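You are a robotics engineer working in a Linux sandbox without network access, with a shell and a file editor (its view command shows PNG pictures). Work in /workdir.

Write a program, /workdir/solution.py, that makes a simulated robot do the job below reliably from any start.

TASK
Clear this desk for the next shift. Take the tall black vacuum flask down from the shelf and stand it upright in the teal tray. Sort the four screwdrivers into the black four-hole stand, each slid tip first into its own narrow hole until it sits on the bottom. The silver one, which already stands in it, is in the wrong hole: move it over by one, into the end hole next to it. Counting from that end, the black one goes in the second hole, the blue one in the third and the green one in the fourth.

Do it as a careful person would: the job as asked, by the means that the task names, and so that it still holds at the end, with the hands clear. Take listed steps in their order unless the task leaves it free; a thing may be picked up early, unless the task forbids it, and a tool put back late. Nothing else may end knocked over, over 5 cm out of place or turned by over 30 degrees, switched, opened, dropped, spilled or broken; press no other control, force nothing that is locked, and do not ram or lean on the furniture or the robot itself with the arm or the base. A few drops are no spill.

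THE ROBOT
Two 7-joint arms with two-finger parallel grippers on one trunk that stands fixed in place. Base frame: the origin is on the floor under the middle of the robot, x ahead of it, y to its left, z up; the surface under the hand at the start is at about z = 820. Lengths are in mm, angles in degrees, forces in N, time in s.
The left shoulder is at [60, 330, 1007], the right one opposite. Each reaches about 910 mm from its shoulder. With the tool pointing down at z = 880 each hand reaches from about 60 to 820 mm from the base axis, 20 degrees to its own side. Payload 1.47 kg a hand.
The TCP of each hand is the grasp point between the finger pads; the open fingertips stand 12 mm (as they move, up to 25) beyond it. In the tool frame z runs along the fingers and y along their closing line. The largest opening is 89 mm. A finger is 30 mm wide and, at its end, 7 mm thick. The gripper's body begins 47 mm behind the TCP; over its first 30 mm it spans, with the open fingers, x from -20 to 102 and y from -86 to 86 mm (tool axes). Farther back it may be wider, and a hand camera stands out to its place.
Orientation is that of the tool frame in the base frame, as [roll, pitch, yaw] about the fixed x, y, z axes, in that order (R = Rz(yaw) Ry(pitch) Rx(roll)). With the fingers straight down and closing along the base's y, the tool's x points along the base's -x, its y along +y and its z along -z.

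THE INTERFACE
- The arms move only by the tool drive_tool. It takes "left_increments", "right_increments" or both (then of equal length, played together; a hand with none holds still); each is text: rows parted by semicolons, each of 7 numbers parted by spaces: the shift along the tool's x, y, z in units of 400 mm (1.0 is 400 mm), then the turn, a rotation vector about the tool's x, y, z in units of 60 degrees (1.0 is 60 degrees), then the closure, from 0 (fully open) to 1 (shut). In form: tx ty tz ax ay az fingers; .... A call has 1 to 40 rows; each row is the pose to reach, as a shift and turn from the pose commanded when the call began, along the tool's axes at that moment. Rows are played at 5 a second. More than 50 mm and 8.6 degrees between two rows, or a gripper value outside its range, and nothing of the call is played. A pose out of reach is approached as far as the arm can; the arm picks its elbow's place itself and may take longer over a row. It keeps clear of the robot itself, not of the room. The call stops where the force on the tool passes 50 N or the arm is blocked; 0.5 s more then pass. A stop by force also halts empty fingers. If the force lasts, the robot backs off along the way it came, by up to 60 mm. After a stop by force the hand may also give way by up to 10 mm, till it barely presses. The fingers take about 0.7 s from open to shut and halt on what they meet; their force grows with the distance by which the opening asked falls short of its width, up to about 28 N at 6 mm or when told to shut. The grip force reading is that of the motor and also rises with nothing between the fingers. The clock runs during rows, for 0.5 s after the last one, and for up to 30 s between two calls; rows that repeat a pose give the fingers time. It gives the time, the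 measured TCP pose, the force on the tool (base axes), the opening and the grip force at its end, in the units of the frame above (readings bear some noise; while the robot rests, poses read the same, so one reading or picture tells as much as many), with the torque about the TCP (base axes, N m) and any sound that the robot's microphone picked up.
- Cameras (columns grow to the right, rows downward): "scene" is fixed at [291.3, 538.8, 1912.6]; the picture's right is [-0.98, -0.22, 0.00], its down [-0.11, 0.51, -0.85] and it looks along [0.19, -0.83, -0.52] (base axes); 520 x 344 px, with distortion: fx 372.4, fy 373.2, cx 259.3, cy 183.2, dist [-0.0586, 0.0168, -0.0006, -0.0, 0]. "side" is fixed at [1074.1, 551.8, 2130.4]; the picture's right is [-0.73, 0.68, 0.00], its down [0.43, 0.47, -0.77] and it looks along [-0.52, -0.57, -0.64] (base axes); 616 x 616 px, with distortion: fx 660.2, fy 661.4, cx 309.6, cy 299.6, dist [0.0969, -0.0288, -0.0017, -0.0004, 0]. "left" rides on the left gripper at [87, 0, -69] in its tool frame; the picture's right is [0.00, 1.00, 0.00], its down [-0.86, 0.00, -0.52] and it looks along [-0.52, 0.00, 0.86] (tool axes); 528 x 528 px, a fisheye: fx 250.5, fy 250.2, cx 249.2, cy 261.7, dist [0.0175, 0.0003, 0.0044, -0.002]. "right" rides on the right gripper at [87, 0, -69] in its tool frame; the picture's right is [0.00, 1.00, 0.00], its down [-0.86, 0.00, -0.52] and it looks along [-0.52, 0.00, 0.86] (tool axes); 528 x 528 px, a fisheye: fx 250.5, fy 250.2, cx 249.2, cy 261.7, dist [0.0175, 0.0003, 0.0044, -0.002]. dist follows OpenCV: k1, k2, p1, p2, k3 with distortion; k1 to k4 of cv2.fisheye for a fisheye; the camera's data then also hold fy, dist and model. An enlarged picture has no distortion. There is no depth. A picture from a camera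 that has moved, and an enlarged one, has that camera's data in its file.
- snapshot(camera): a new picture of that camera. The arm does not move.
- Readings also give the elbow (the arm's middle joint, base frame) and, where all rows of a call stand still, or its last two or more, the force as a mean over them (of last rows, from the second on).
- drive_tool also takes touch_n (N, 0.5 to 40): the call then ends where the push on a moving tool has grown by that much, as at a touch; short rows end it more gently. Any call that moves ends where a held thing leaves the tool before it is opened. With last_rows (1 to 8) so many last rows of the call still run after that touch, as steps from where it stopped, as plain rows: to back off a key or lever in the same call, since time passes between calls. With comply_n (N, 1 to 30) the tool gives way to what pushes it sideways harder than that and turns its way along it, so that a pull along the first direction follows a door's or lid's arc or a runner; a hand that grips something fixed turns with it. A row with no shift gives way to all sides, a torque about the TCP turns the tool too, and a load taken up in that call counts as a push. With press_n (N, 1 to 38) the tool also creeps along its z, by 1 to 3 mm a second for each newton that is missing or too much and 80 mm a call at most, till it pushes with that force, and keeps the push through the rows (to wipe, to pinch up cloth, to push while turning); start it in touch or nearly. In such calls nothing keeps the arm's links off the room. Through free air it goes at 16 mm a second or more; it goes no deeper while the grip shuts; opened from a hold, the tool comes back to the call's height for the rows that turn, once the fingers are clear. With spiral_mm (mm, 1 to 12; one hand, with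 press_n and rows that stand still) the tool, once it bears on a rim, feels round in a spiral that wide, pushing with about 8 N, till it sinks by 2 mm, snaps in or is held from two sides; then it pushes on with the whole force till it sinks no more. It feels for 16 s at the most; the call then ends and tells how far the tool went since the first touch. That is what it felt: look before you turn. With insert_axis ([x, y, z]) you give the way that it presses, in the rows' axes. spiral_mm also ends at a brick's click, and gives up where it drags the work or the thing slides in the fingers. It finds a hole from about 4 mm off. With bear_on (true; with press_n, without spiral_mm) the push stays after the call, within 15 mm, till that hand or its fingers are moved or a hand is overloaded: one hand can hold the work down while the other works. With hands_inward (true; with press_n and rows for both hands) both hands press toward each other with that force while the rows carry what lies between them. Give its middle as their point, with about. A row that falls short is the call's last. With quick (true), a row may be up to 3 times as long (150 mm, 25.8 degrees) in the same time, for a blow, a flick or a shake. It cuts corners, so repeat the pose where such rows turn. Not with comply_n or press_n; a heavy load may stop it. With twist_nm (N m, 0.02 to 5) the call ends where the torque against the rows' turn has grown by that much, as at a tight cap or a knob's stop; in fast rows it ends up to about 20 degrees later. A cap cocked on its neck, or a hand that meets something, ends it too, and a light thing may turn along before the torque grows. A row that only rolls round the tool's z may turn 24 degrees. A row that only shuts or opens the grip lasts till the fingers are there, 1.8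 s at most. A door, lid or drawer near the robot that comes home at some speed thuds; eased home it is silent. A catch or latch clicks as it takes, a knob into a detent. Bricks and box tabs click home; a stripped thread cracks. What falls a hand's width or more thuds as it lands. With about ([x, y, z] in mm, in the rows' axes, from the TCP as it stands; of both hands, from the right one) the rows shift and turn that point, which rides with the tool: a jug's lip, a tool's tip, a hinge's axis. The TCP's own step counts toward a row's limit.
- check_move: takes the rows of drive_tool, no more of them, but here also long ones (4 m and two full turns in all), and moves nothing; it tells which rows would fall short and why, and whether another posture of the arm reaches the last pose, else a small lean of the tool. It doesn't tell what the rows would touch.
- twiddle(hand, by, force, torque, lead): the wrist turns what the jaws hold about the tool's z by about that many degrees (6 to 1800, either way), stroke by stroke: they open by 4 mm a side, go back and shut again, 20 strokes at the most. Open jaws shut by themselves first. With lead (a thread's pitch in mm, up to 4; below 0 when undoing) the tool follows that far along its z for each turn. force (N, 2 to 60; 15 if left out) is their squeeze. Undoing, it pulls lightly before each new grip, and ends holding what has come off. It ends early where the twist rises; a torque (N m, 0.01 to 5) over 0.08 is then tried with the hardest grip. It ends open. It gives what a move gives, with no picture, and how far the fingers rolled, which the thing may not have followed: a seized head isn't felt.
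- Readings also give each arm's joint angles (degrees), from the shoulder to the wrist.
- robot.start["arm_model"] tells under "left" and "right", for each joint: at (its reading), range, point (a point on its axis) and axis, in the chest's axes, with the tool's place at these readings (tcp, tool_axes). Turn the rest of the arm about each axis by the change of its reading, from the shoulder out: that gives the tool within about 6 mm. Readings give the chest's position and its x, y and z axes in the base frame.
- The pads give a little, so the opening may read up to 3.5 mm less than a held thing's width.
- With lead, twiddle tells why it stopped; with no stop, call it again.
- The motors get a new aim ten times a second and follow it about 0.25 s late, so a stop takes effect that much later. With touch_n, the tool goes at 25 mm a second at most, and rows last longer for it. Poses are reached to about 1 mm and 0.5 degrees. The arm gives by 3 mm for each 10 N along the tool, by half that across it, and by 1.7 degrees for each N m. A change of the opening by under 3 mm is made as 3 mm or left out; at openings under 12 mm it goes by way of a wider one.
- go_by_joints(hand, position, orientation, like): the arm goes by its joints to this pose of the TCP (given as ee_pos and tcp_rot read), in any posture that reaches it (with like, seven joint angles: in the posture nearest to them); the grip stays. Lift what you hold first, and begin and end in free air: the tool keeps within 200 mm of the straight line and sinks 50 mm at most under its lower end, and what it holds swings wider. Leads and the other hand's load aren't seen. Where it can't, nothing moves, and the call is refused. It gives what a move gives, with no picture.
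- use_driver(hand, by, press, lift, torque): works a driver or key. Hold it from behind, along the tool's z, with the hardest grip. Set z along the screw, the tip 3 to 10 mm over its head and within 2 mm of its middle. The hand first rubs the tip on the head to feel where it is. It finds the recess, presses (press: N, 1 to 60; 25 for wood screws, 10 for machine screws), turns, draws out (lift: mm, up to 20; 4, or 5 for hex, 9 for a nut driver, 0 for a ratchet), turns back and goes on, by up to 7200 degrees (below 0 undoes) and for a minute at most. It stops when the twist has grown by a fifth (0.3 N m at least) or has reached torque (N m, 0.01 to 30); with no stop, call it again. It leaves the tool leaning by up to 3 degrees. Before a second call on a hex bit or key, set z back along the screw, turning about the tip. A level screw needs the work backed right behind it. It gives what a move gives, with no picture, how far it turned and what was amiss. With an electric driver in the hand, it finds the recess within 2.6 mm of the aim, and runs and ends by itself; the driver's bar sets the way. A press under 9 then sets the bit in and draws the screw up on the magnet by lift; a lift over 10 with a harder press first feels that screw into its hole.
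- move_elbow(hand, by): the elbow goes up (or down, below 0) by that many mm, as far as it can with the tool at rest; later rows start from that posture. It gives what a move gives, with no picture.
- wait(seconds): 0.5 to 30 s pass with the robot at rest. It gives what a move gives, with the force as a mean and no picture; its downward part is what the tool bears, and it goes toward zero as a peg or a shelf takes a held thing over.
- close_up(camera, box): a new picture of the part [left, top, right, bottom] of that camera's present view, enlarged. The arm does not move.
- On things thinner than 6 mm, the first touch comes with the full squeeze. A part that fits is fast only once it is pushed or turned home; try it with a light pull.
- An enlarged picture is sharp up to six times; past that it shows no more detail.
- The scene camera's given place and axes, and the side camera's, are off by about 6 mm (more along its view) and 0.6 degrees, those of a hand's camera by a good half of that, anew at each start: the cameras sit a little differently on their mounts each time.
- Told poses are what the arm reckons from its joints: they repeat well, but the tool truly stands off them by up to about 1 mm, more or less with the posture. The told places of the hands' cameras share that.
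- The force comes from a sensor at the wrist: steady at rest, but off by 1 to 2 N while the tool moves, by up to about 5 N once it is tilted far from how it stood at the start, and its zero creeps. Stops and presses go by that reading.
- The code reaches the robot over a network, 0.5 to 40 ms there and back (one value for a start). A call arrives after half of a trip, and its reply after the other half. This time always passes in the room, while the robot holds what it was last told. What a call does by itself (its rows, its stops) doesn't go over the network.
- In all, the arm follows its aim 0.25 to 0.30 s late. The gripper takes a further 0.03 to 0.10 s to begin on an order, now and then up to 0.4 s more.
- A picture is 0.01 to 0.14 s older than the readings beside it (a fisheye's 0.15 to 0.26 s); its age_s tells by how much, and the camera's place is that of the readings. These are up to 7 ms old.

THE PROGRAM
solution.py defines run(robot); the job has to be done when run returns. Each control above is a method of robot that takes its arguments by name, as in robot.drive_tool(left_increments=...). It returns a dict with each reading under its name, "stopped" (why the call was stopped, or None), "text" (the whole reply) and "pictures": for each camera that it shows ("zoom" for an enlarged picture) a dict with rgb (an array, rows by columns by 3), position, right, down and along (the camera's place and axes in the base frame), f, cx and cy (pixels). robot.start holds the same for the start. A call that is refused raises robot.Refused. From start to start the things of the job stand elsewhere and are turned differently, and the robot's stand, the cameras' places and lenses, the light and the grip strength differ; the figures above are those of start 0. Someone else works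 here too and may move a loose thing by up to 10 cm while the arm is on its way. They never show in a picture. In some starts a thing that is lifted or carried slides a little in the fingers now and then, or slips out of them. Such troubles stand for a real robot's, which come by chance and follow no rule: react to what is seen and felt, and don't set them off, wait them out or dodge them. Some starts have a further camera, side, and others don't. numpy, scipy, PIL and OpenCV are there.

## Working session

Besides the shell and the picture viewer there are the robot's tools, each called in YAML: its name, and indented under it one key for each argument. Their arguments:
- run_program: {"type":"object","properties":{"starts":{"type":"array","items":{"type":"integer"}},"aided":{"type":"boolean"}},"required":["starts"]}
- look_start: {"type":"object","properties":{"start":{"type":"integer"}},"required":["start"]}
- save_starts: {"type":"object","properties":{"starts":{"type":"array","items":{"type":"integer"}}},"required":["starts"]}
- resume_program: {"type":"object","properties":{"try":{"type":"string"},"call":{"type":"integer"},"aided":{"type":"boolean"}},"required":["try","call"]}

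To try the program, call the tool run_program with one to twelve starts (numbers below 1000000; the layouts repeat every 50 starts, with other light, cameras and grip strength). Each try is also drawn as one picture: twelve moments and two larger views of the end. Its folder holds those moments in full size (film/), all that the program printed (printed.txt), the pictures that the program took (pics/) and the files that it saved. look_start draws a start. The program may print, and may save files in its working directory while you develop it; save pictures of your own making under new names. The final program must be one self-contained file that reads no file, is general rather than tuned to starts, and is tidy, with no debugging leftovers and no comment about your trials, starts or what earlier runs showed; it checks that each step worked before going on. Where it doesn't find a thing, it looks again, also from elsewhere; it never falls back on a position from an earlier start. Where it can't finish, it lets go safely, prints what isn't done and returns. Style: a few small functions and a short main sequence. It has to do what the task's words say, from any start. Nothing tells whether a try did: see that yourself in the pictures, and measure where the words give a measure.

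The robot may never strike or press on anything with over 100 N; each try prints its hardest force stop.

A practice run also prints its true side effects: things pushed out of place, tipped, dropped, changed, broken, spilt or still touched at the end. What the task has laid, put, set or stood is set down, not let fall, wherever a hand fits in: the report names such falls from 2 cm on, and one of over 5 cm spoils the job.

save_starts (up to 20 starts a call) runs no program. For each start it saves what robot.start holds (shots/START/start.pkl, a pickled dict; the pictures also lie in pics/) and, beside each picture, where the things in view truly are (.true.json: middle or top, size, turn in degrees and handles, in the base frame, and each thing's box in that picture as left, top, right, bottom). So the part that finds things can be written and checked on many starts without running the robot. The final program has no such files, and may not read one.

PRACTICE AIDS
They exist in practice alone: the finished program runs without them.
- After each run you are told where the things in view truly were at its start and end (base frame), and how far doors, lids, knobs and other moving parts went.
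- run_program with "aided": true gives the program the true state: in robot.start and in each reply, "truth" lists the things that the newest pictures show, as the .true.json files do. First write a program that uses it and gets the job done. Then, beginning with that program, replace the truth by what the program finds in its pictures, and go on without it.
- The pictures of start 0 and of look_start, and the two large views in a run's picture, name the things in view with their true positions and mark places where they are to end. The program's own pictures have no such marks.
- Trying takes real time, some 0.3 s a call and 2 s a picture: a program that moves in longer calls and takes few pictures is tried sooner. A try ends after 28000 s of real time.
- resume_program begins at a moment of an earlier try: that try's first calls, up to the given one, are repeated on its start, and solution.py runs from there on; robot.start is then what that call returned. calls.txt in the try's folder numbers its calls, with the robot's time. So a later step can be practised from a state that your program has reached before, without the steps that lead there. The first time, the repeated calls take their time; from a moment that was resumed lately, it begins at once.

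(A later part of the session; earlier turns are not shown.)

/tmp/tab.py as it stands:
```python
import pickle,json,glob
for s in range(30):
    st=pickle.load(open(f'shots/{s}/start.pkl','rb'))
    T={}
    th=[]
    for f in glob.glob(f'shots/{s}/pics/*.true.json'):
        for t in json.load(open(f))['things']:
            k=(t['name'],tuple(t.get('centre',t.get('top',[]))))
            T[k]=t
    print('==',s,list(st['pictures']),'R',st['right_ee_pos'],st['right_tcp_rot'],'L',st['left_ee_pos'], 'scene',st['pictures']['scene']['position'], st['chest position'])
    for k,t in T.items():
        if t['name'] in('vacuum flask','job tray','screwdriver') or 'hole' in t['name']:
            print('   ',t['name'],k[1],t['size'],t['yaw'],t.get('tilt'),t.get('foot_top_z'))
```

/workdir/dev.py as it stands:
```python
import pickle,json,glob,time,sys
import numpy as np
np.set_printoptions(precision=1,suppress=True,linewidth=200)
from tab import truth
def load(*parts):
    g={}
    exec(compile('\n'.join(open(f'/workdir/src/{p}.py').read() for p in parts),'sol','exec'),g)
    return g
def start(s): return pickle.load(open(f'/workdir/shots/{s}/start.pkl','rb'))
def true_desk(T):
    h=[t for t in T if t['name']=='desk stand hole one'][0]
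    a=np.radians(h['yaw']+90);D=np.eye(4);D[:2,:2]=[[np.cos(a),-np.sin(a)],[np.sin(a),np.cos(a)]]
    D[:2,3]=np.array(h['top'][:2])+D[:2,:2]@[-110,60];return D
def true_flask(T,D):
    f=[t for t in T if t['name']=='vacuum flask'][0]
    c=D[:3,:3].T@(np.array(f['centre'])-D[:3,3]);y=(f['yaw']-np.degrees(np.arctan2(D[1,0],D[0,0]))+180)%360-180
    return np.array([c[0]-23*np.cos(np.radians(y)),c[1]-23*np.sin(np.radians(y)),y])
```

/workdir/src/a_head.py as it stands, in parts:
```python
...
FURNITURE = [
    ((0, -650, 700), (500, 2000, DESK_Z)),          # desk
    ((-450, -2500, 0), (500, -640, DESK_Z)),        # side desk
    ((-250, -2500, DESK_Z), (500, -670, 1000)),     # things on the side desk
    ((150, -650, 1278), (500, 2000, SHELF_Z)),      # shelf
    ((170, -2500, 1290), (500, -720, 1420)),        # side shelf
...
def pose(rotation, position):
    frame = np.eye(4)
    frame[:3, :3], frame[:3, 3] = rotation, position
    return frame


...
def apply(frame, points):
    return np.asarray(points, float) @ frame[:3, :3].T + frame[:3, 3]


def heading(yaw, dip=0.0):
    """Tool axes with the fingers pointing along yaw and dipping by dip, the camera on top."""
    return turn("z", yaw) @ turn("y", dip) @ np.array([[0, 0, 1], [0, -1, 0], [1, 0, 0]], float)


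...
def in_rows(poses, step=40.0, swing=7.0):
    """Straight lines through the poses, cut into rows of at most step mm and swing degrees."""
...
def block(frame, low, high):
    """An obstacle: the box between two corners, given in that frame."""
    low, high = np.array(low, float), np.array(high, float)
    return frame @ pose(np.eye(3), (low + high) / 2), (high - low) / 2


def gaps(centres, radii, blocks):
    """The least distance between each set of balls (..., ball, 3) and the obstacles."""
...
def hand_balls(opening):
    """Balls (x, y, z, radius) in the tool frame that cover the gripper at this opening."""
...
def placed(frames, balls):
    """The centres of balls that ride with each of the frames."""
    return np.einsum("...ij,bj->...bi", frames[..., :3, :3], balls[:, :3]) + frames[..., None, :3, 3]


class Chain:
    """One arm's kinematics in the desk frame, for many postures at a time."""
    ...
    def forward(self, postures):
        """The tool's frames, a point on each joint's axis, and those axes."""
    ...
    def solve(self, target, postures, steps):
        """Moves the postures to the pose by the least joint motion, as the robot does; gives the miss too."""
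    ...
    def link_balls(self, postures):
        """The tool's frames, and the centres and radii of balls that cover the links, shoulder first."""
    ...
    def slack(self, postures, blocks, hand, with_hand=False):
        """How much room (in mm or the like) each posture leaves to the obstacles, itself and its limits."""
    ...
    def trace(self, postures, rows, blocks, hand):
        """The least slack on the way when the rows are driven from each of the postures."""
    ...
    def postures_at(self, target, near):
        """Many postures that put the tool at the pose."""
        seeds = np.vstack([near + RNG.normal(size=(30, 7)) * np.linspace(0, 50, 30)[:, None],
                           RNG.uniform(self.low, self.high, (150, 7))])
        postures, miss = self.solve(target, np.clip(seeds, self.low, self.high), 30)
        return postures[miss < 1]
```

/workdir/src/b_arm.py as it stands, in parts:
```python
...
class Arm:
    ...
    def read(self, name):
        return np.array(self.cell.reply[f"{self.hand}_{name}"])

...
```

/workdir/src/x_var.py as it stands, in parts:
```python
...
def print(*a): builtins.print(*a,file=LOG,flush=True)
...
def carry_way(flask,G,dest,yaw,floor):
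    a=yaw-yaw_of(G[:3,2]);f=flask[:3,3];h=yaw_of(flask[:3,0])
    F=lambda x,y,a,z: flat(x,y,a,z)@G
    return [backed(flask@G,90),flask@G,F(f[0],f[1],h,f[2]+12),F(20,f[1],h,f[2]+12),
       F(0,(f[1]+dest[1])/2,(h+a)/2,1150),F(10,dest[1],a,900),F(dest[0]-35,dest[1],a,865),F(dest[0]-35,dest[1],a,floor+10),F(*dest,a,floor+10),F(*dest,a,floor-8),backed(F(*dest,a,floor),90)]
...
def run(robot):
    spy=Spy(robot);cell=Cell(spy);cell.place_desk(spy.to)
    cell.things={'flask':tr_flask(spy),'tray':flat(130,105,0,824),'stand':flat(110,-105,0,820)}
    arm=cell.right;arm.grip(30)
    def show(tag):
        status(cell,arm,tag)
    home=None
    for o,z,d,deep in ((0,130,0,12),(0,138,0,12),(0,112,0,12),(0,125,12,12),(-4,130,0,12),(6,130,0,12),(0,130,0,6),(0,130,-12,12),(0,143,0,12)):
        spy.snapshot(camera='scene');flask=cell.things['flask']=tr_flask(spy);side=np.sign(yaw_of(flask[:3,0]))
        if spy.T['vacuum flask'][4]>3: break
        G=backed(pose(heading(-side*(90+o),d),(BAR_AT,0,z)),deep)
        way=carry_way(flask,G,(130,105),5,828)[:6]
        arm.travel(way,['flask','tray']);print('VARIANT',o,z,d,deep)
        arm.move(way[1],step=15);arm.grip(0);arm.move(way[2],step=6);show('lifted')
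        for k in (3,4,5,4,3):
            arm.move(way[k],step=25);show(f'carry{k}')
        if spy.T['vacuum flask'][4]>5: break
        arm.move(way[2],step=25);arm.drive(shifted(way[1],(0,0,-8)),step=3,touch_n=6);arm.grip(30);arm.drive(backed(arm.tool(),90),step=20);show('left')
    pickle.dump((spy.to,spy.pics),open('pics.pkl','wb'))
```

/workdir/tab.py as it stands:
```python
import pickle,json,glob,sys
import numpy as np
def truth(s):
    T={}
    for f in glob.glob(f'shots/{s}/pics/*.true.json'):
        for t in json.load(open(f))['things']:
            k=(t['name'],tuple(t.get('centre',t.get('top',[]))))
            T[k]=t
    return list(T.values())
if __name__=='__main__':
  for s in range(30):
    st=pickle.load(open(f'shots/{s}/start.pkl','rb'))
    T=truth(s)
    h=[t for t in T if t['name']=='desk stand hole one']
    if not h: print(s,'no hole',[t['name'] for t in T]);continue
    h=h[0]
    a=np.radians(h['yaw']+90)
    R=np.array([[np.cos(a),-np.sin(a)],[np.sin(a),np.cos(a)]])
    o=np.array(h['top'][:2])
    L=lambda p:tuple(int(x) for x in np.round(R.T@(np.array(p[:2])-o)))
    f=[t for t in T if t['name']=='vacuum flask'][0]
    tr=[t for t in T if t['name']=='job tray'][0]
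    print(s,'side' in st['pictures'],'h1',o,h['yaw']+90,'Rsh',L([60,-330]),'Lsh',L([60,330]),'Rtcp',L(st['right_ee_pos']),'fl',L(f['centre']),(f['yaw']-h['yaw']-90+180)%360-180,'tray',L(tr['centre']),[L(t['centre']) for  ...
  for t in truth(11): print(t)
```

```bash
cd /workdir; python - <<'EOF'
s=open('src/x_var.py').read()
s=s.replace("way=carry_way(flask,G,(130,105),5,828)[:6]","way=carry_way(flask,G,(130,105),5,828)[:5]").replace("(3,4,5,4,3)","(3,4,3,4,3)")
open('src/x_var.py','w').write(s)
EOF
cat src/a_head.py src/b_arm.py src/x_var.py > solution.py; grep -E "^[0-9]+ " runs/013_start5/log.txt | cut -c1-200; tail -3 runs/013_start5/calls.txt
```

```text
10 lifted t 15.5 p [ 186.1 -272.7 1451.8] F [ 0.3  0.8 -6. ] M [-43.1  -3.5 -13. ] w 16.0 24.2 q [-102.  -26.   25.   89. -114.  -38.  132.]
12 carry3 t 17.9 p [   7.1 -274.6 1451.3] F [ 0.1  0.6 -6.2] M [-46.   -0.7  -9. ] w 16.0 23.6 q [ -95.  -47.    1.  103. -115.  -57.  132.]
14 carry4 t 20.8 p [  -7.9 -126.3 1280.6] F [-0.1  0.1 -6.5] M [-46.   -7.8  -1. ] w 16.0 23.9 q [ -90.  -83.   16.  139. -109.  -47.  139.]
13 20.8 s drive_tool
14 20.8 s snapshot
15 23.9 s drive_tool
```

run_program:
  starts: [5]
  aided: true

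```text
start 5: the program ran to its end; ended at 127 s after 94 calls; force stops 0; side effects: flask is still touched; picture: runs/014_start5/film.png
truly, at the start (base frame, mm): vacuum flask middle [453.0, -618.0, 1416.0], turned -135.0 degrees; job tray middle [629.0, -346.0, 836.0], turned -135.0 degrees; screwdriver middle [480.0, -471.0, 890.0], turned -135.0 degrees; desk stand hole one top [499.0, -449.0, 828.0], turned -135.0 degrees; screwdriver middle [331.0, -515.0, 826.0], turned -135.0 degrees; desk stand hole two top [477.0, -470.0, 828.0], turned -135.0 degrees; screwdriver middle [296.0, -550.0, 826.0], turned -135.0 degrees; desk stand hole three top [456.0, -491.0, 828.0], turned -135.0 degrees; screwdriver middle [260.0, -586.0, 826.0], turned -135.0 degrees; desk stand hole four top [435.0, -513.0, 828.0], turned -135.0 degrees; light bar wall switch middle [257.0, -879.0, 1067.0], turned to 12.0 degrees (shut -12.0, open 12.0); shelf power supply output button middle [470.0, -459.0, 1378.0], slid to -0.0 (shut 0.0, open 3.0); lithium cell middle [88.0, -930.0, 852.0], turned -135.0 degrees
truly, at the end (base frame, mm): vacuum flask middle [376.0, -552.0, 1421.0], turned -135.0 degrees; job tray middle [629.0, -346.0, 836.0], turned -135.0 degrees; screwdriver middle [480.0, -471.0, 890.0], turned -135.0 degrees; desk stand hole one top [499.0, -449.0, 828.0], turned -135.0 degrees; screwdriver middle [331.0, -515.0, 826.0], turned -135.0 degrees; desk stand hole two top [477.0, -470.0, 828.0], turned -135.0 degrees; screwdriver middle [296.0, -550.0, 826.0], turned -135.0 degrees; desk stand hole three top [456.0, -491.0, 828.0], turned -135.0 degrees; screwdriver middle [260.0, -586.0, 826.0], turned -135.0 degrees; desk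 stand hole four top [435.0, -513.0, 828.0], turned -135.0 degrees; shelf power supply output button middle [470.0, -459.0, 1378.0], slid to -0.0 (shut 0.0, open 3.0); shelf power supply voltage dial middle [504.0, -415.0, 1374.0], turned to 120.0 degrees (shut 0.0, open 240.0); shelf power supply middle [572.0, -521.0, 1390.0], turned -135.0 degrees; bagged screen middle [599.0, -527.0, 1484.0], turned -132.0 degrees; bagged screen middle [599.0, -534.0, 1503.0], turned -132.0 degrees; bagged screen middle [602.0, -537.0, 1475.0], turned -139.0 degrees
truly, parts that move: light bar wall switch turns from -12 (shut) to 12 (open) degrees: 12 at the start, 12 to 12 on the way, 12 at the end; shelf power supply output button slides from 0 (shut) to 3 (open) mm: -0 at the start, -0 to -0 on the way, -0 at the end; shelf power supply voltage dial turns from 0 (shut) to 240 (open) degrees: 120 at the start, 120 to 120 on the way, 120 at the end; shelf power supply power switch turns from -12 (shut) to 12 (open) degrees: 12 at the start, 12 to 12 on the way, 12 at the end; wide rework station iron heat dial turns from 0 (shut) to 240 (open) degrees: 0 at the start, 0 to 0 on the way, 0 at the end
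```

```bash
cd /workdir; d=$(ls -d runs/*_start5 | tail -1); grep -E "VARIANT|HELD|^[0-9]+ (lifted|carry)" $d/log.txt | sed -E 's/^[0-9]+ [a-z0-9]+ t [0-9.]+ p \[[^]]*\] F \[[^]]*\] M (\[[^]]*\]) w ([0-9.]+).*/ \1 \2/' | awk '/VARIANT/{print;next} /HELD/{printf "%s",$0;next} {print}'
```

```text
VARIANT 0 130 0 12
  HELD lifted [-24.1 -61.6  12. ] [-90.   1.] [-46.   -6.4  -9. ] 16.0
  HELD carry3 [-24.6 -60.8  11.9] [-90.   1.] [-46.   -3.5   0. ] 16.0
  HELD carry4 [-30.3 -61.1  11.1] [-90.   1.] [-46.   -4.9  -2. ] 15.5
  HELD carry3 [-29.5 -61.5  10.7] [-92.   1.] [-46.7  -7.1  -5. ] 15.5
  HELD carry4 [-29.8 -60.2   9.2] [-93.   3.] [-43.8  -8.5  -3. ] 15.5
  HELD carry3 [-30.3 -60.1   8.6] [-96.   4.] [-46.   -6.4   1. ] 15.5
VARIANT 0 138 0 12
  HELD lifted [-30.1 -61.3  12. ] [-96.   1.] [-44.5  -2.1  -6. ] 16.0
  HELD carry3 [-30.8 -61.5  11.6] [-96.   1.] [-45.3   2.8   0. ] 16.0
  HELD carry4 [-30.1 -60.7  11.6] [-91.   1.] [-46.7  -5.7  -2. ] 16.0
  HELD carry3 [-30.1 -61.4   8. ] [-99.   2.] [-46.7  -5.7  -4. ] 15.5
  HELD carry4 [-29.4 -61.3   7.9] [-94.   2.] [-46.7  -7.1  -2. ] 15.5
  HELD carry3 [-30.  -60.5   7.9] [-99.   1.] [-46.   -0.7  -8. ] 15.5
VARIANT 0 112 0 12
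  HELD lifted [ -7.7 -61.6  12.8] [-97.   1.] [-42.4   4.2  -6. ] 16.0
  HELD carry3 [ -7.3 -61.1  12.9] [-98.   1.] [-43.8   2.8  -7. ] 16.0
  HELD carry4 [-11.  -60.7  12.1] [-91.   1.] [-46.   -0.7  -5. ] 16.0
  HELD carry3 [-11.1 -61.3  12.5] [-97.   1.] [-43.8   7.1  -4. ] 16.0
  HELD carry4 [-10.2 -60.8  12.1] [-92.   1.] [-46.   -3.5  -8. ] 16.0
  HELD carry3 [-10.5 -61.   11.9] [-98.   1.] [-46.    0.7 -10. ] 16.0
VARIANT 0 125 12 12
  HELD lifted [-19.6 -60.8  16.7] [-98.   1.] [-43.8   2.8 -11. ] 16.0
  HELD carry3 [-20.  -61.4  16.5] [-98.   1.] [-44.5   4.9  -5. ] 16.0
  HELD carry4 [-20.  -61.4  16.4] [-91.   1.] [-48.1  -1.4  -9. ] 16.0
  HELD carry3 [-21.8 -61.3  17.1] [-98.   1.] [-46.    6.4  -6. ] 16.0
  HELD carry4 [-22.3 -61.3  16.6] [-92.   1.] [-48.1   1.4 -10. ] 16.0
  HELD carry3 [-25.2 -61.8  17.4] [-98.   1.] [-46.7   2.8  -5. ] 16.0
```

```bash
cd /workdir; tail -8 runs/014_start5/log.txt | cut -c1-220; tail -8 runs/014_start5/calls.txt; cat runs/014_start5/printed.txt
```

```text
  HELD carry3 [-25.2 -61.8  17.4] [-98.   1.]
88 carry3 t 120.3 p [  -2.6 -278.8 1449. ] F [ 0.1  0.4 -6.4] M [-46.7   2.8  -5. ] w 16.0 24.2 q [-20. -61.  -2. 120. -41.  52.  34.]
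      fl [  17.4 -219.1 1421.   -98.     1. ] tr [129.1 104.8 -90. ] h1 [110. -60. -90.] sd [112 -89 890 -90   3] [  38 -225  826  -90   90] [  38 -275  826  -90   90] [  38 -326  826  -90   90]
  STOP 90 drive_tool stopped in row 4 (right hand): the force on the tool changed by as much as was asked; the commanded pose now l
  CHANGE 91 drive_tool vacuum flask [ 167.3 -217.7 1422.   -90.    11. ] [ 166.6 -211.3 1423.   -90.    10. ] tcp [ 159.2 -277.5 1450. ]
  CHANGE 92 drive_tool vacuum flask [ 166.6 -211.3 1423.   -90.    10. ] [  95.9 -219.8 1421.   -90.    18. ] tcp [  71.5 -266.1 1469.6]
93 left t 127.2 p [  71.5 -266.1 1469.6] F [-1.6  0.8 -1.1] M [-1.4 -9.9  2. ] w 30.5 0.1 q [-21. -48.  -4. 112. -42.  46.  35.]
      fl [  95.9 -219.8 1421.   -90.    18. ] tr [129.1 104.8 -90. ] h1 [110. -60. -90.] sd [112 -89 890 -90   3] [  38 -225  826  -90   90] [  38 -275  826  -90   90] [  38 -326  826  -90   90]
87 120.3 s drive_tool
88 120.4 s snapshot
89 122.6 s drive_tool
90 123.9 s drive_tool
91 125.4 s drive_tool
92 127.2 s drive_tool
93 127.2 s snapshot
94 127.3 s snapshot
```

View /workdir/runs/014_start5/film.png

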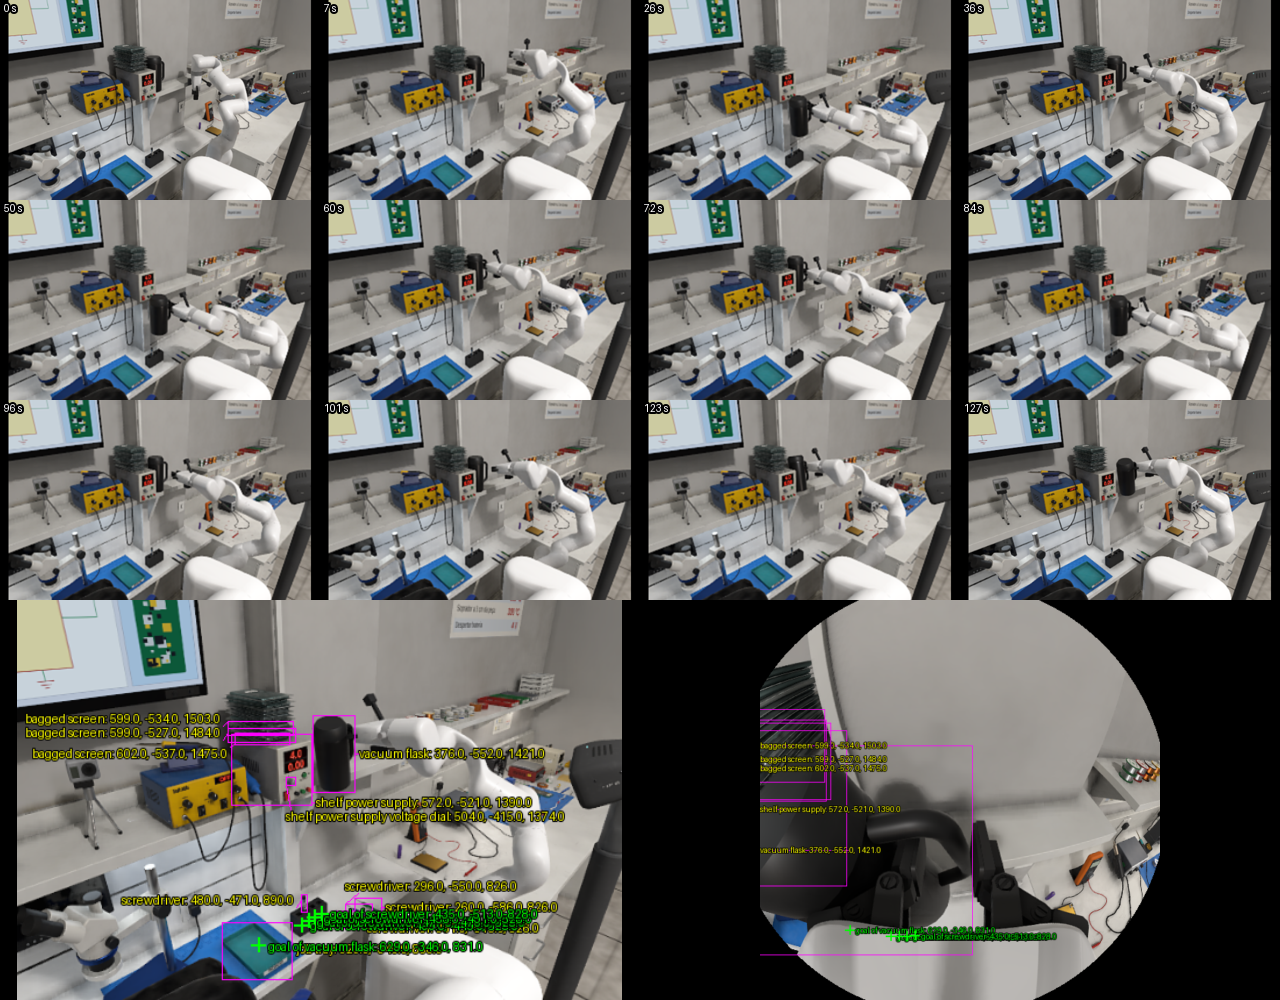

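```bash
cd /workdir; cat > t1.py <<'EOF'
from dev import *
g=load('a_head');globals().update(g)
blocks=[block(np.eye(4),*b) for b in FURNITURE]
s=5;st=start(s);T=truth(s);D=true_desk(T);ch=Chain(st,'right',np.linalg.inv(D))
q=np.array([[-90.,-83,16,139,-109,-47,139]])
A=ch.forward(q)[0][0];B=pose(heading(5),(5,20,1030))
for r in in_rows([A,B],25):
    q,m=ch.solve(r,q,4);tools,c,rad=ch.link_balls(q);hb=hand_balls(16)
    c=np.concatenate([c,placed(tools,hb)],1);rad=np.r_[rad,hb[:,3]]
    apart=np.linalg.norm(c[:,:4,None]-c[:,None,8:],axis=-1)-rad[:4,None]-rad[8:]
    print(r[:3,3],q[0].round(),m,ch.slack(q,blocks,hb),'trunk',gaps(c[:,3:],rad[3:],ch.trunk),'apart',apart.min().round(),'elbow',c[0,4])
print(apply(np.linalg.inv(D),[518,-289,1021]))
EOF
python t1.py; grep -h "^[0-9]* carry" runs/012_start5/log.txt | cut -c1-200
```

```text
[  -7.6 -126.9 1277.3] [ -90.  -83.   16.  139. -109.  -47.  139.] [0.] [-55.5] trunk [-40.5] apart 176.0 elbow [-475.4  -74.9 1092.8]
[  -6.6 -114.7 1256.7] [ -89.  -87.   19.  142. -107.  -46.  140.] [0.] [-57.3] trunk [-42.3] apart 167.0 elbow [-480.3  -72.6 1074. ]
[  -5.5 -102.5 1236.1] [ -88.  -90.   21.  145. -106.  -45.  142.] [0.] [-59.] trunk [-44.] apart 153.0 elbow [-484.3  -71.  1054.6]
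[  -4.5  -90.2 1215.5] [ -88.  -94.   24.  147. -104.  -44.  143.] [0.] [-60.6] trunk [-45.6] apart 141.0 elbow [-487.2  -70.3 1034.7]
[  -3.4  -78.  1194.9] [ -87.  -98.   28.  149. -102.  -44.  146.] [0.] [-62.] trunk [-47.] apart 131.0 elbow [-489.1  -70.4 1014.4]
[  -2.4  -65.7 1174.3] [ -86. -101.   31.  151. -101.  -44.  149.] [0.] [-63.2] trunk [-48.2] apart 123.0 elbow [-489.8  -71.4  993.6]
[  -1.3  -53.5 1153.7] [ -85. -105.   35.  152.  -99.  -43.  152.] [0.] [-64.2] trunk [-49.2] apart 117.0 elbow [-489.4  -73.3  972.6]
[  -0.3  -41.2 1133.1] [ -84. -109.   39.  152.  -98.  -44.  156.] [0.] [-65.3] trunk [-50.3] apart 115.0 elbow [-487.8  -76.3  951.6]
[   0.8  -29.  1112.4] [ -84. -112.   43.  152.  -97.  -44.  160.] [0.] [-66.2] trunk [-51.2] apart 115.0 elbow [-485.2  -80.3  930.9]
[   1.8  -16.7 1091.8] [ -83. -116.   48.  152.  -96.  -44.  165.] [0.] [-67.2] trunk [-52.2] apart 117.0 elbow [-481.6  -85.3  910.8]
[   2.9   -4.5 1071.2] [ -80. -116.   53.  151.  -97.  -42.  171.] [7.1] [-76.8] trunk [-61.8] apart 123.0 elbow [-487.5  -93.   907.1]
[   3.9    7.8 1050.6] [ -77. -116.   58.  149.  -98.  -40.  175.] [7.7] [-87.1] trunk [-72.1] apart 132.0 elbow [-493.5 -101.5  903.5]
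[   5.   20. 1030.] [ -76. -116.   63.  147.  -99.  -39.  175.] [23.2] [-92.4] trunk [-77.4] apart 141.0 elbow [-496.1 -106.4  900.3]
[  10.3   66.6 1021. ]
30 carry3 t 37.4 p [   8.  -274.6 1462.7] F [-0.1  0.6 -6.4] M [-47.4  -4.9  -7. ] w 16.5 24.1 q [ 21. -66. -11. 114. -60.  66.  34.]
32 carry4 t 40.2 p [ -15.  -129.2 1290.3] F [ 0.1  0.4 -6.2] M [-46.7   1.4  -4. ] w 16.0 23.9 q [ 16. -68.  -0. 146. -67.  58.  66.]
34 carry5 t 43.4 p [  -8.4   19.4 1040. ] F [ 0.1  0.4 -6.8] M [-46.7  -1.4  -6. ] w 16.0 23.4 q [  6. -29.  22. 156. -87.  57. 128.]
36 carry6 t 45.0 p [  66.7   18.9 1005.7] F [ 0.2  0.4 -6.3] M [-46.    3.5  -4. ] w 16.0 24.5 q [  -1.  -16.   17.  151. -105.   54.  138.]
38 carry8 t 46.6 p [100.7  19.6 979.5] F [-0.1  0.5 -6.5] M [-47.4   3.5  -7. ] w 16.0 23.9 q [  -4.   -8.   15.  148. -113.   55.  144.]
```

```bash
cd /workdir; cat > t1.py <<'EOF'
from dev import *
g=load('a_head');globals().update(g)
blocks=[block(np.eye(4),*b) for b in FURNITURE]
import sys
def check(run,s):
    st=start(s);to,P=pickle.load(open(f'runs/{run}/pics.pkl','rb'));ch=Chain(st,'right',to)
    for a,b in zip(P,P[1:]):
        qa=np.array([a[6]['right_joint angles']]);qb=np.array(b[6]['right_joint angles'])
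        if b[0].startswith(('pre','flask','desk')): print(b[0],qb.round(),ch.slack(qb[None],blocks,hand_balls(16)));continue
        q=qa
        for r in in_rows([a[2],b[2]],25): q,m=ch.solve(r,q,4)
        print(b[0],qb.round(),'pred err',(q[0]-qb).round(),ch.slack(qb[None],blocks,hand_balls(16)))
check('012_start5',5) if 0 else None
check('012_start2',2)
s=5;st=start(s);T=truth(s);D=true_desk(T);ch=Chain(st,'right',np.linalg.inv(D))
Q=np.array([[-102.,-26,25,89,-114,-38,132],[-95,-47,1,103,-115,-57,132],[-90.,-83,16,139,-109,-47,139]])
TT=ch.forward(Q)[0]
for k in (0,1):
    q=Q[k:k+1]
    for r in in_rows([TT[k],TT[k+1]],25): q,m=ch.solve(r,q,4)
    print(q.round(),Q[k+1],ch.slack(Q[k:k+1],blocks,hand_balls(16)))
EOF
python t1.py
```

```text
flaskview [-55. -49. -21. 128.  68.  57. -79.] [21.6]
flaskview [-42. -27.  40. 106. 110. -61. -96.] [64.2]
pregrasp [-15. -26.  -6.  99. -46.  38.  43.] [148.]
at [-15. -12. -13.  91. -42.  30.  40.] pred err [ 0. -0. -0. -0. -0.  0. -0.] [128.4]
lifted [-14. -11. -13.  88. -41.  31.  38.] pred err [ 0. -0. -0.  0.  0. -0. -0.] [126.4]
carry3 [-15. -40.  -0. 109. -46.  45.  44.] pred err [ 1.  0. -0. -0. -0.  0.  0.] [126.3]
carry4 [-24. -34.  27. 125. -60.  34.  79.] pred err [ 1.  0. -0. -0. -0.  0.  0.] [92.8]
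carry5 [ -22.   24.   56.  112. -114.   67.  122.] pred err [-4.  3.  6.  0. -2.  3. -1.] [45.9]
carry6 [ -24.   32.   51.  107. -125.   64.  123.] pred err [ 1. -1. -1. -0.  0. -1.  0.] [58.]
carry8 [ -23.   37.   48.  103. -129.   62.  124.] pred err [-0.  0.  1.  0. -0.  0. -0.] [62.9]
down [ -22.   39.   47.  104. -130.   63.  125.] pred err [-0.  0.  0. -0. -0.  0. -0.] [61.9]
left [ -24.   25.   52.  118. -122.   66.  130.] pred err [-1.  0.  1.  0. -0.  0. -0.] [78.5]
presilver [ -55.   31.    9.  101. -113.  -62.   56.] [61.8]
silver [ -49.   38.   11.   98. -108.  -54.   54.] pred err [-0.  0.  1. -0. -0.  0.  0.] [59.4]
lifted [ -46.   31.    8.   91. -114.  -60.   68.] pred err [-1.  0.  1. -0. -0.  0.  0.] [54.9]
over [ -43.   32.    9.   90. -113.  -57.   70.] pred err [-0.  0.  0. -0. -0.  0.  0.] [40.9]
in [ -46.   38.   12.   97. -107.  -52.   55.] pred err [ 1. -0. -1.  0.  0. -0. -0.] [58.5]
released [ -49.   30.    9.   99. -111.  -59.   60.] pred err [-0.  0.  1. -0. -0.  0.  0.] [68.]
preblack [  48.  -21.  -65.  131.  -22.   60. -139.] [67.6]
grip [  69.  -12.  -91.  138.  -17.   43. -144.] pred err [ 0.  4. -1.  0.  6. -1. -4.] [57.6]
lifted [  48.  -22.  -66.  131.  -23.   61. -139.] pred err [-1.  1.  1.  0.  1. -0. -1.] [67.8]
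aim [  34.  -65.  -82.  150.   50.   32. -124.] pred err [-0.  1.  0. -0.  1.  0. -0.] [58.4]
over [  70.  -73.  -87.  132.   59.   12. -134.] pred err [ 0. -0.  0.  0. -0. -0.  0.] [15.]
in [  73.  -82.  -96.  130.   55.   12. -143.] pred err [ 0.  1. -0. -0.  1.  1. -1.] [-28.8]
released [  61.  -75.  -95.  136.   52.   20. -136.] pred err [ 0.  1. -0. -0.  1.  0. -0.] [-10.7]
preblue [  38.  -26.  -61.  134.  -26.   62. -143.] [59.8]
grip [  51.  -14.  -80.  141.  -21.   43. -148.] pred err [-1.  1.  1.  0.  1. -0. -1.] [50.8]
lifted [  38.  -26.  -61.  134.  -26.   62. -143.] pred err [-0.  0.  0. -0.  0. -0. -0.] [59.6]
aim [  42.  -51.  -94.  134.   48.   58. -124.] pred err [ 0.  2. -1. -0.  1.  1. -1.] [91.]
over [  70.  -56.  -98.  124.   57.   40. -128.] pred err [ 0.  0. -0. -0.  0.  0.  0.] [87.4]
in [  75.  -64. -107.  122.   54.   40. -136.] pred err [-0. -0.  0.  0. -0. -0.  0.] [50.5]
released [  66.  -59. -106.  124.   50.   48. -131.] pred err [ 0.  1. -0. -0.  1.  0. -0.] [60.3]
pregreen [  30.  -30.  -60.  136.  -29.   64. -147.] [51.6]
grip [  41.  -19.  -78.  143.  -27.   45. -150.] pred err [ 0. -0. -0. -0. -0.  0.  0.] [45.2]
lifted [  30.  -29.  -60.  135.  -28.   64. -148.] pred err [-0.  0.  0. -0.  0. -0. -0.] [50.6]
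aim [  39.  -50.  -95.  132.   46.   63. -123.] pred err [ 0.  3. -1. -0.  2.  2. -2.] [83.5]
over [  66.  -55.  -98.  124.   54.   45. -127.] pred err [ 0.  0. -0. -0.  0.  0. -0.] [88.2]
in [  71.  -62. -108.  123.   51.   44. -134.] pred err [-0.  0.  0. -0. -0.  0.  0.] [50.4]
released [  62.  -58. -107.  124.   47.   52. -130.] pred err [ 0.  1. -0.  0.  1.  0. -0.] [62.]
[[ -95.  -47.    1.  103. -115.  -57.  132.]] [ -95.  -47.    1.  103. -115.  -57.  132.] [82.]
[[ -91.  -83.   16.  139. -108.  -48.  139.]] [ -90.  -83.   16.  139. -109.  -47.  139.] [2.5]
```

```bash
cd /workdir; cat > t1.py <<'EOF'
from dev import *
g=load('a_head');globals().update(g)
blocks=[block(np.eye(4),*b) for b in FURNITURE]
s=2;st=start(s);to,P=pickle.load(open(f'runs/012_start2/pics.pkl','rb'));ch=Chain(st,'right',to)
i=[k for k,p in enumerate(P) if p[0]=='preblack'][0]
way=[p[2] for p in P[i:i+7]];q=np.array(P[i][6]['right_joint angles'])
Q=ch.postures_at(way[0],q);sl=ch.trace(Q,in_rows(way),blocks,hand_balls(16))
o=np.argsort(np.linalg.norm(Q-q,axis=1))
for k in o[:25]: print(Q[k].round(),sl[k].round())
EOF
python t1.py
```

```text
[  48.  -21.  -65.  131.  -22.   60. -139.] 23.0
[  48.  -21.  -65.  131.  -22.   60. -139.] 23.0
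[  48.  -21.  -65.  131.  -22.   60. -139.] 22.0
[  47.  -21.  -65.  131.  -22.   60. -139.] 22.0
[  47.  -21.  -65.  131.  -22.   60. -140.] 22.0
[  49.  -22.  -66.  131.  -23.   61. -139.] 34.0
[  49.  -22.  -66.  131.  -23.   61. -139.] 34.0
[  49.  -22.  -66.  131.  -23.   61. -139.] 32.0
[  47.  -21.  -64.  131.  -21.   60. -140.] 25.0
[  49.  -22.  -66.  131.  -23.   61. -138.] 21.0
[  46.  -20.  -64.  131.  -21.   60. -140.] 31.0
[  50.  -23.  -67.  131.  -24.   61. -138.] -5.0
[  51.  -24.  -68.  131.  -25.   62. -137.] -21.0
[  43.  -18.  -61.  131.  -18.   59. -142.] -20.0
[  41.  -17.  -59.  131.  -17.   59. -143.] 12.0
[  54.  -28.  -70.  130.  -29.   63. -134.] -48.0
[  39.  -16.  -58.  131.  -16.   59. -144.] 31.0
[  37.  -15.  -56.  131.  -15.   58. -145.] 31.0
[  57.  -30.  -71.  130.  -32.   65. -132.] -61.0
[  35.  -15.  -54.  131.  -14.   58. -146.] 31.0
[  33.  -14.  -53.  131.  -13.   58. -146.] 30.0
[  60.  -36.  -72.  129.  -37.   68. -128.] -74.0
[  29.  -13.  -48.  131.  -11.   58. -148.] 28.0
[  29.  -13.  -48.  131.  -11.   58. -148.] 29.0
[  28.  -13.  -48.  131.  -11.   58. -148.] 29.0
```

```bash
cd /workdir; cat > show.py <<'EOF'
import pickle,sys,cv2,numpy as np
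to,P=pickle.load(open(f'runs/{sys.argv[1]}/pics.pkl','rb'))
idx=[int(a) for a in sys.argv[3:]];cols=int(sys.argv[2])
if not idx: print([(i,p[0]) for i,p in enumerate(P)]);sys.exit()
ims=[]
for i in idx:
    im=np.ascontiguousarray(P[i][4]['rgb'][...,::-1]);cv2.putText(im,f'{i} {P[i][0]}',(5,15),0,.6,(0,255,255),2);ims.append(im)
while len(ims)%cols: ims.append(ims[0]*0)
cv2.imwrite('v/m.png',np.vstack([np.hstack(ims[k:k+cols]) for k in range(0,len(ims),cols)]))
EOF
python show.py 012_start2 3; python show.py 012_start2 3 0 1 2 3 7 8 9 12 13
```

```text
[(0, 'deskview'), (1, 'flaskview'), (2, 'flaskview'), (3, 'pregrasp'), (4, 'at'), (5, 'lifted'), (6, 'carry3'), (7, 'carry4'), (8, 'carry5'), (9, 'carry6'), (10, 'carry8'), (11, 'down'), (12, 'left'), (13, 'presilver'), (14, 'silver'), (15, 'lifted'), (16, 'over'), (17, 'in'), (18, 'released'), (19, 'preblack'), (20, 'grip'), (21, 'lifted'), (22, 'aim'), (23, 'over'), (24, 'in'), (25, 'released'), (26, 'preblue'), (27, 'grip'), (28, 'lifted'), (29, 'aim'), (30, 'over'), (31, 'in'), (32, 'released'), (33, 'pregreen'), (34, 'grip'), (35, 'lifted'), (36, 'aim'), (37, 'over'), (38, 'in'), (39, 'released')]
```

View /workdir/v/m.png

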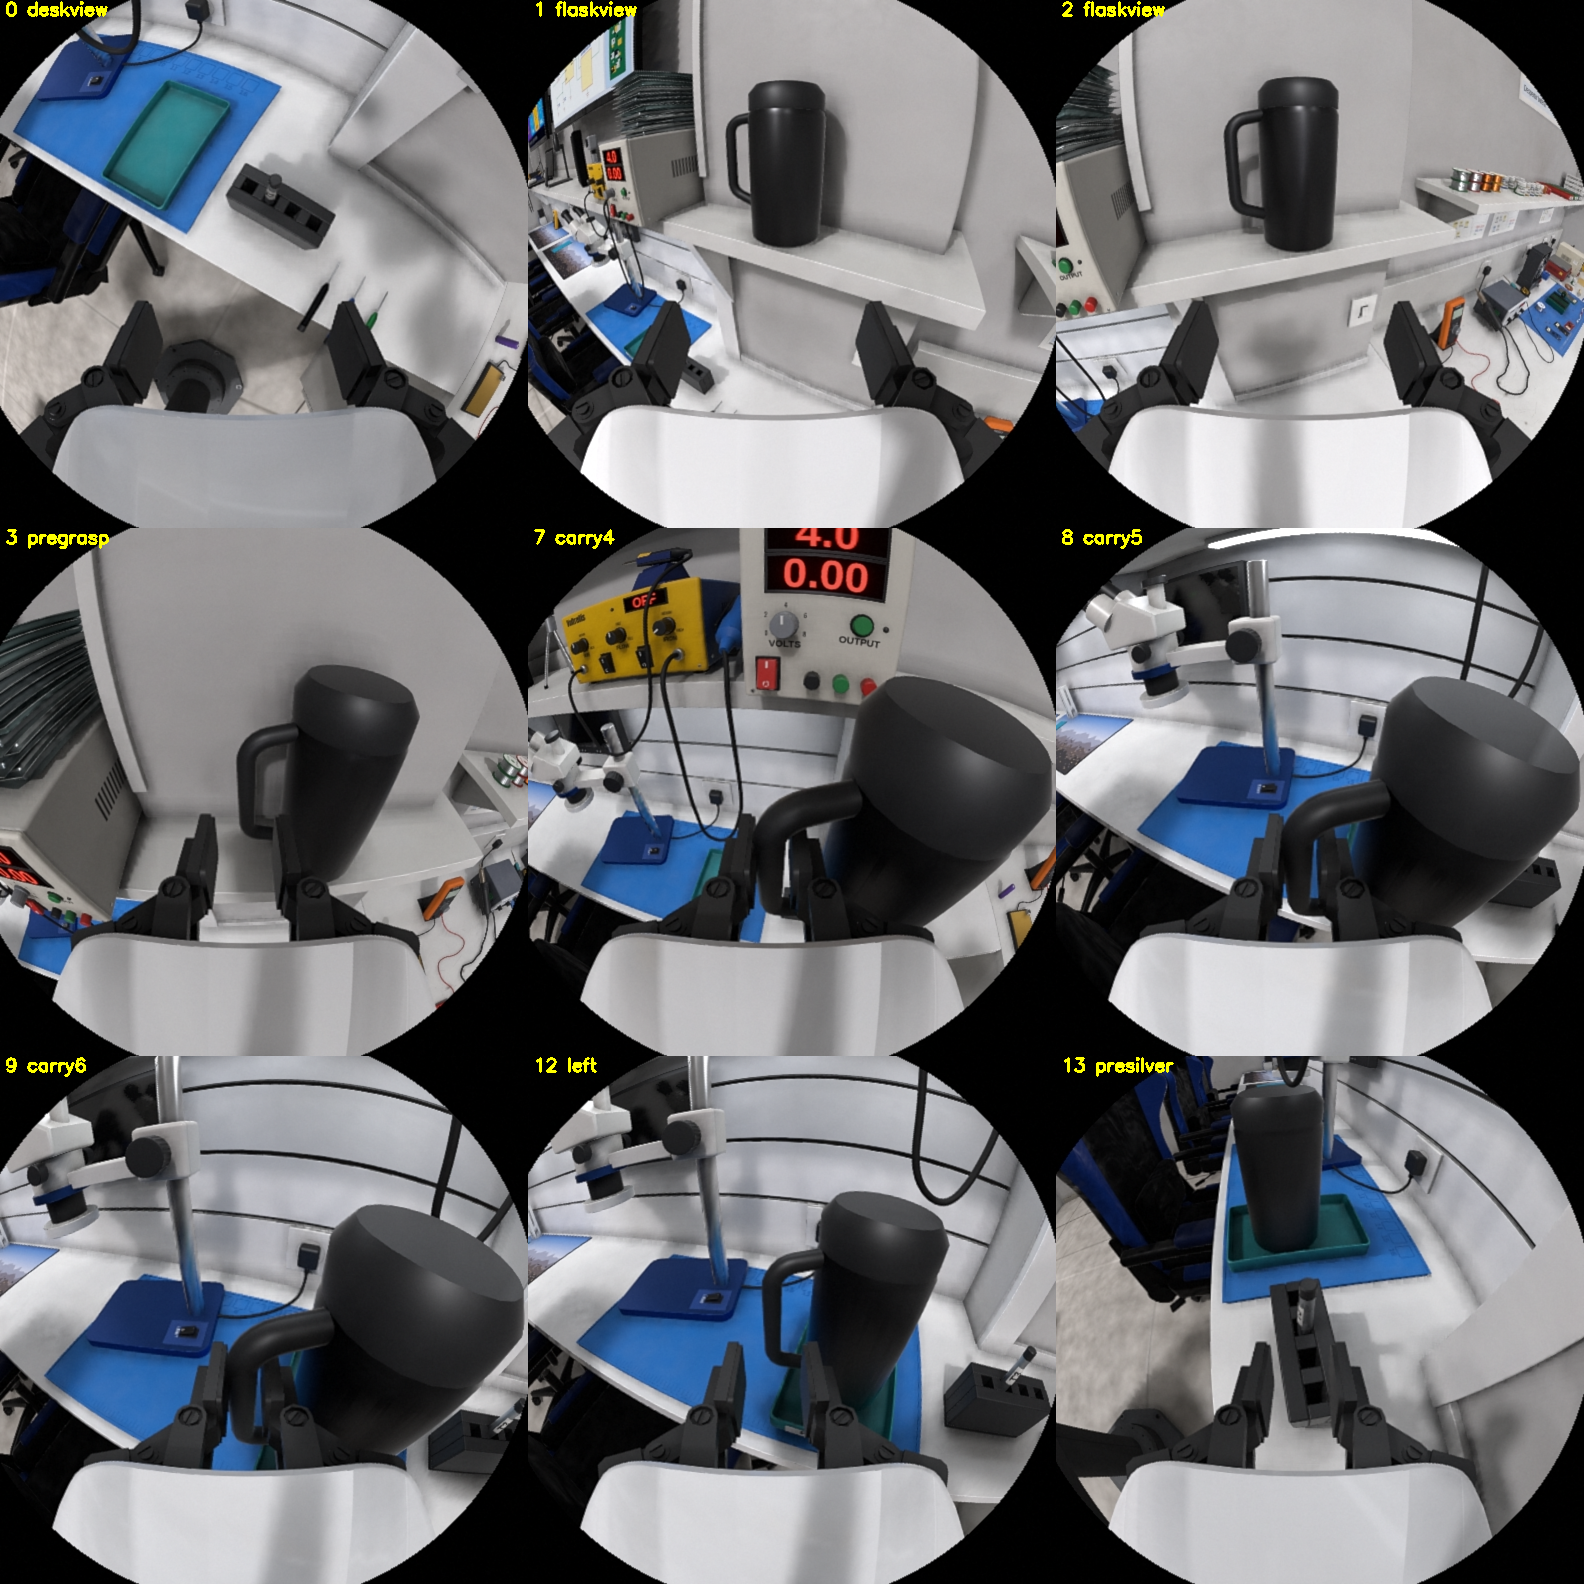

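```bash
cd /workdir; python show.py 012_start2 3 19 21 22 23 25 26 29 36 39
```

```text
(no output)
```

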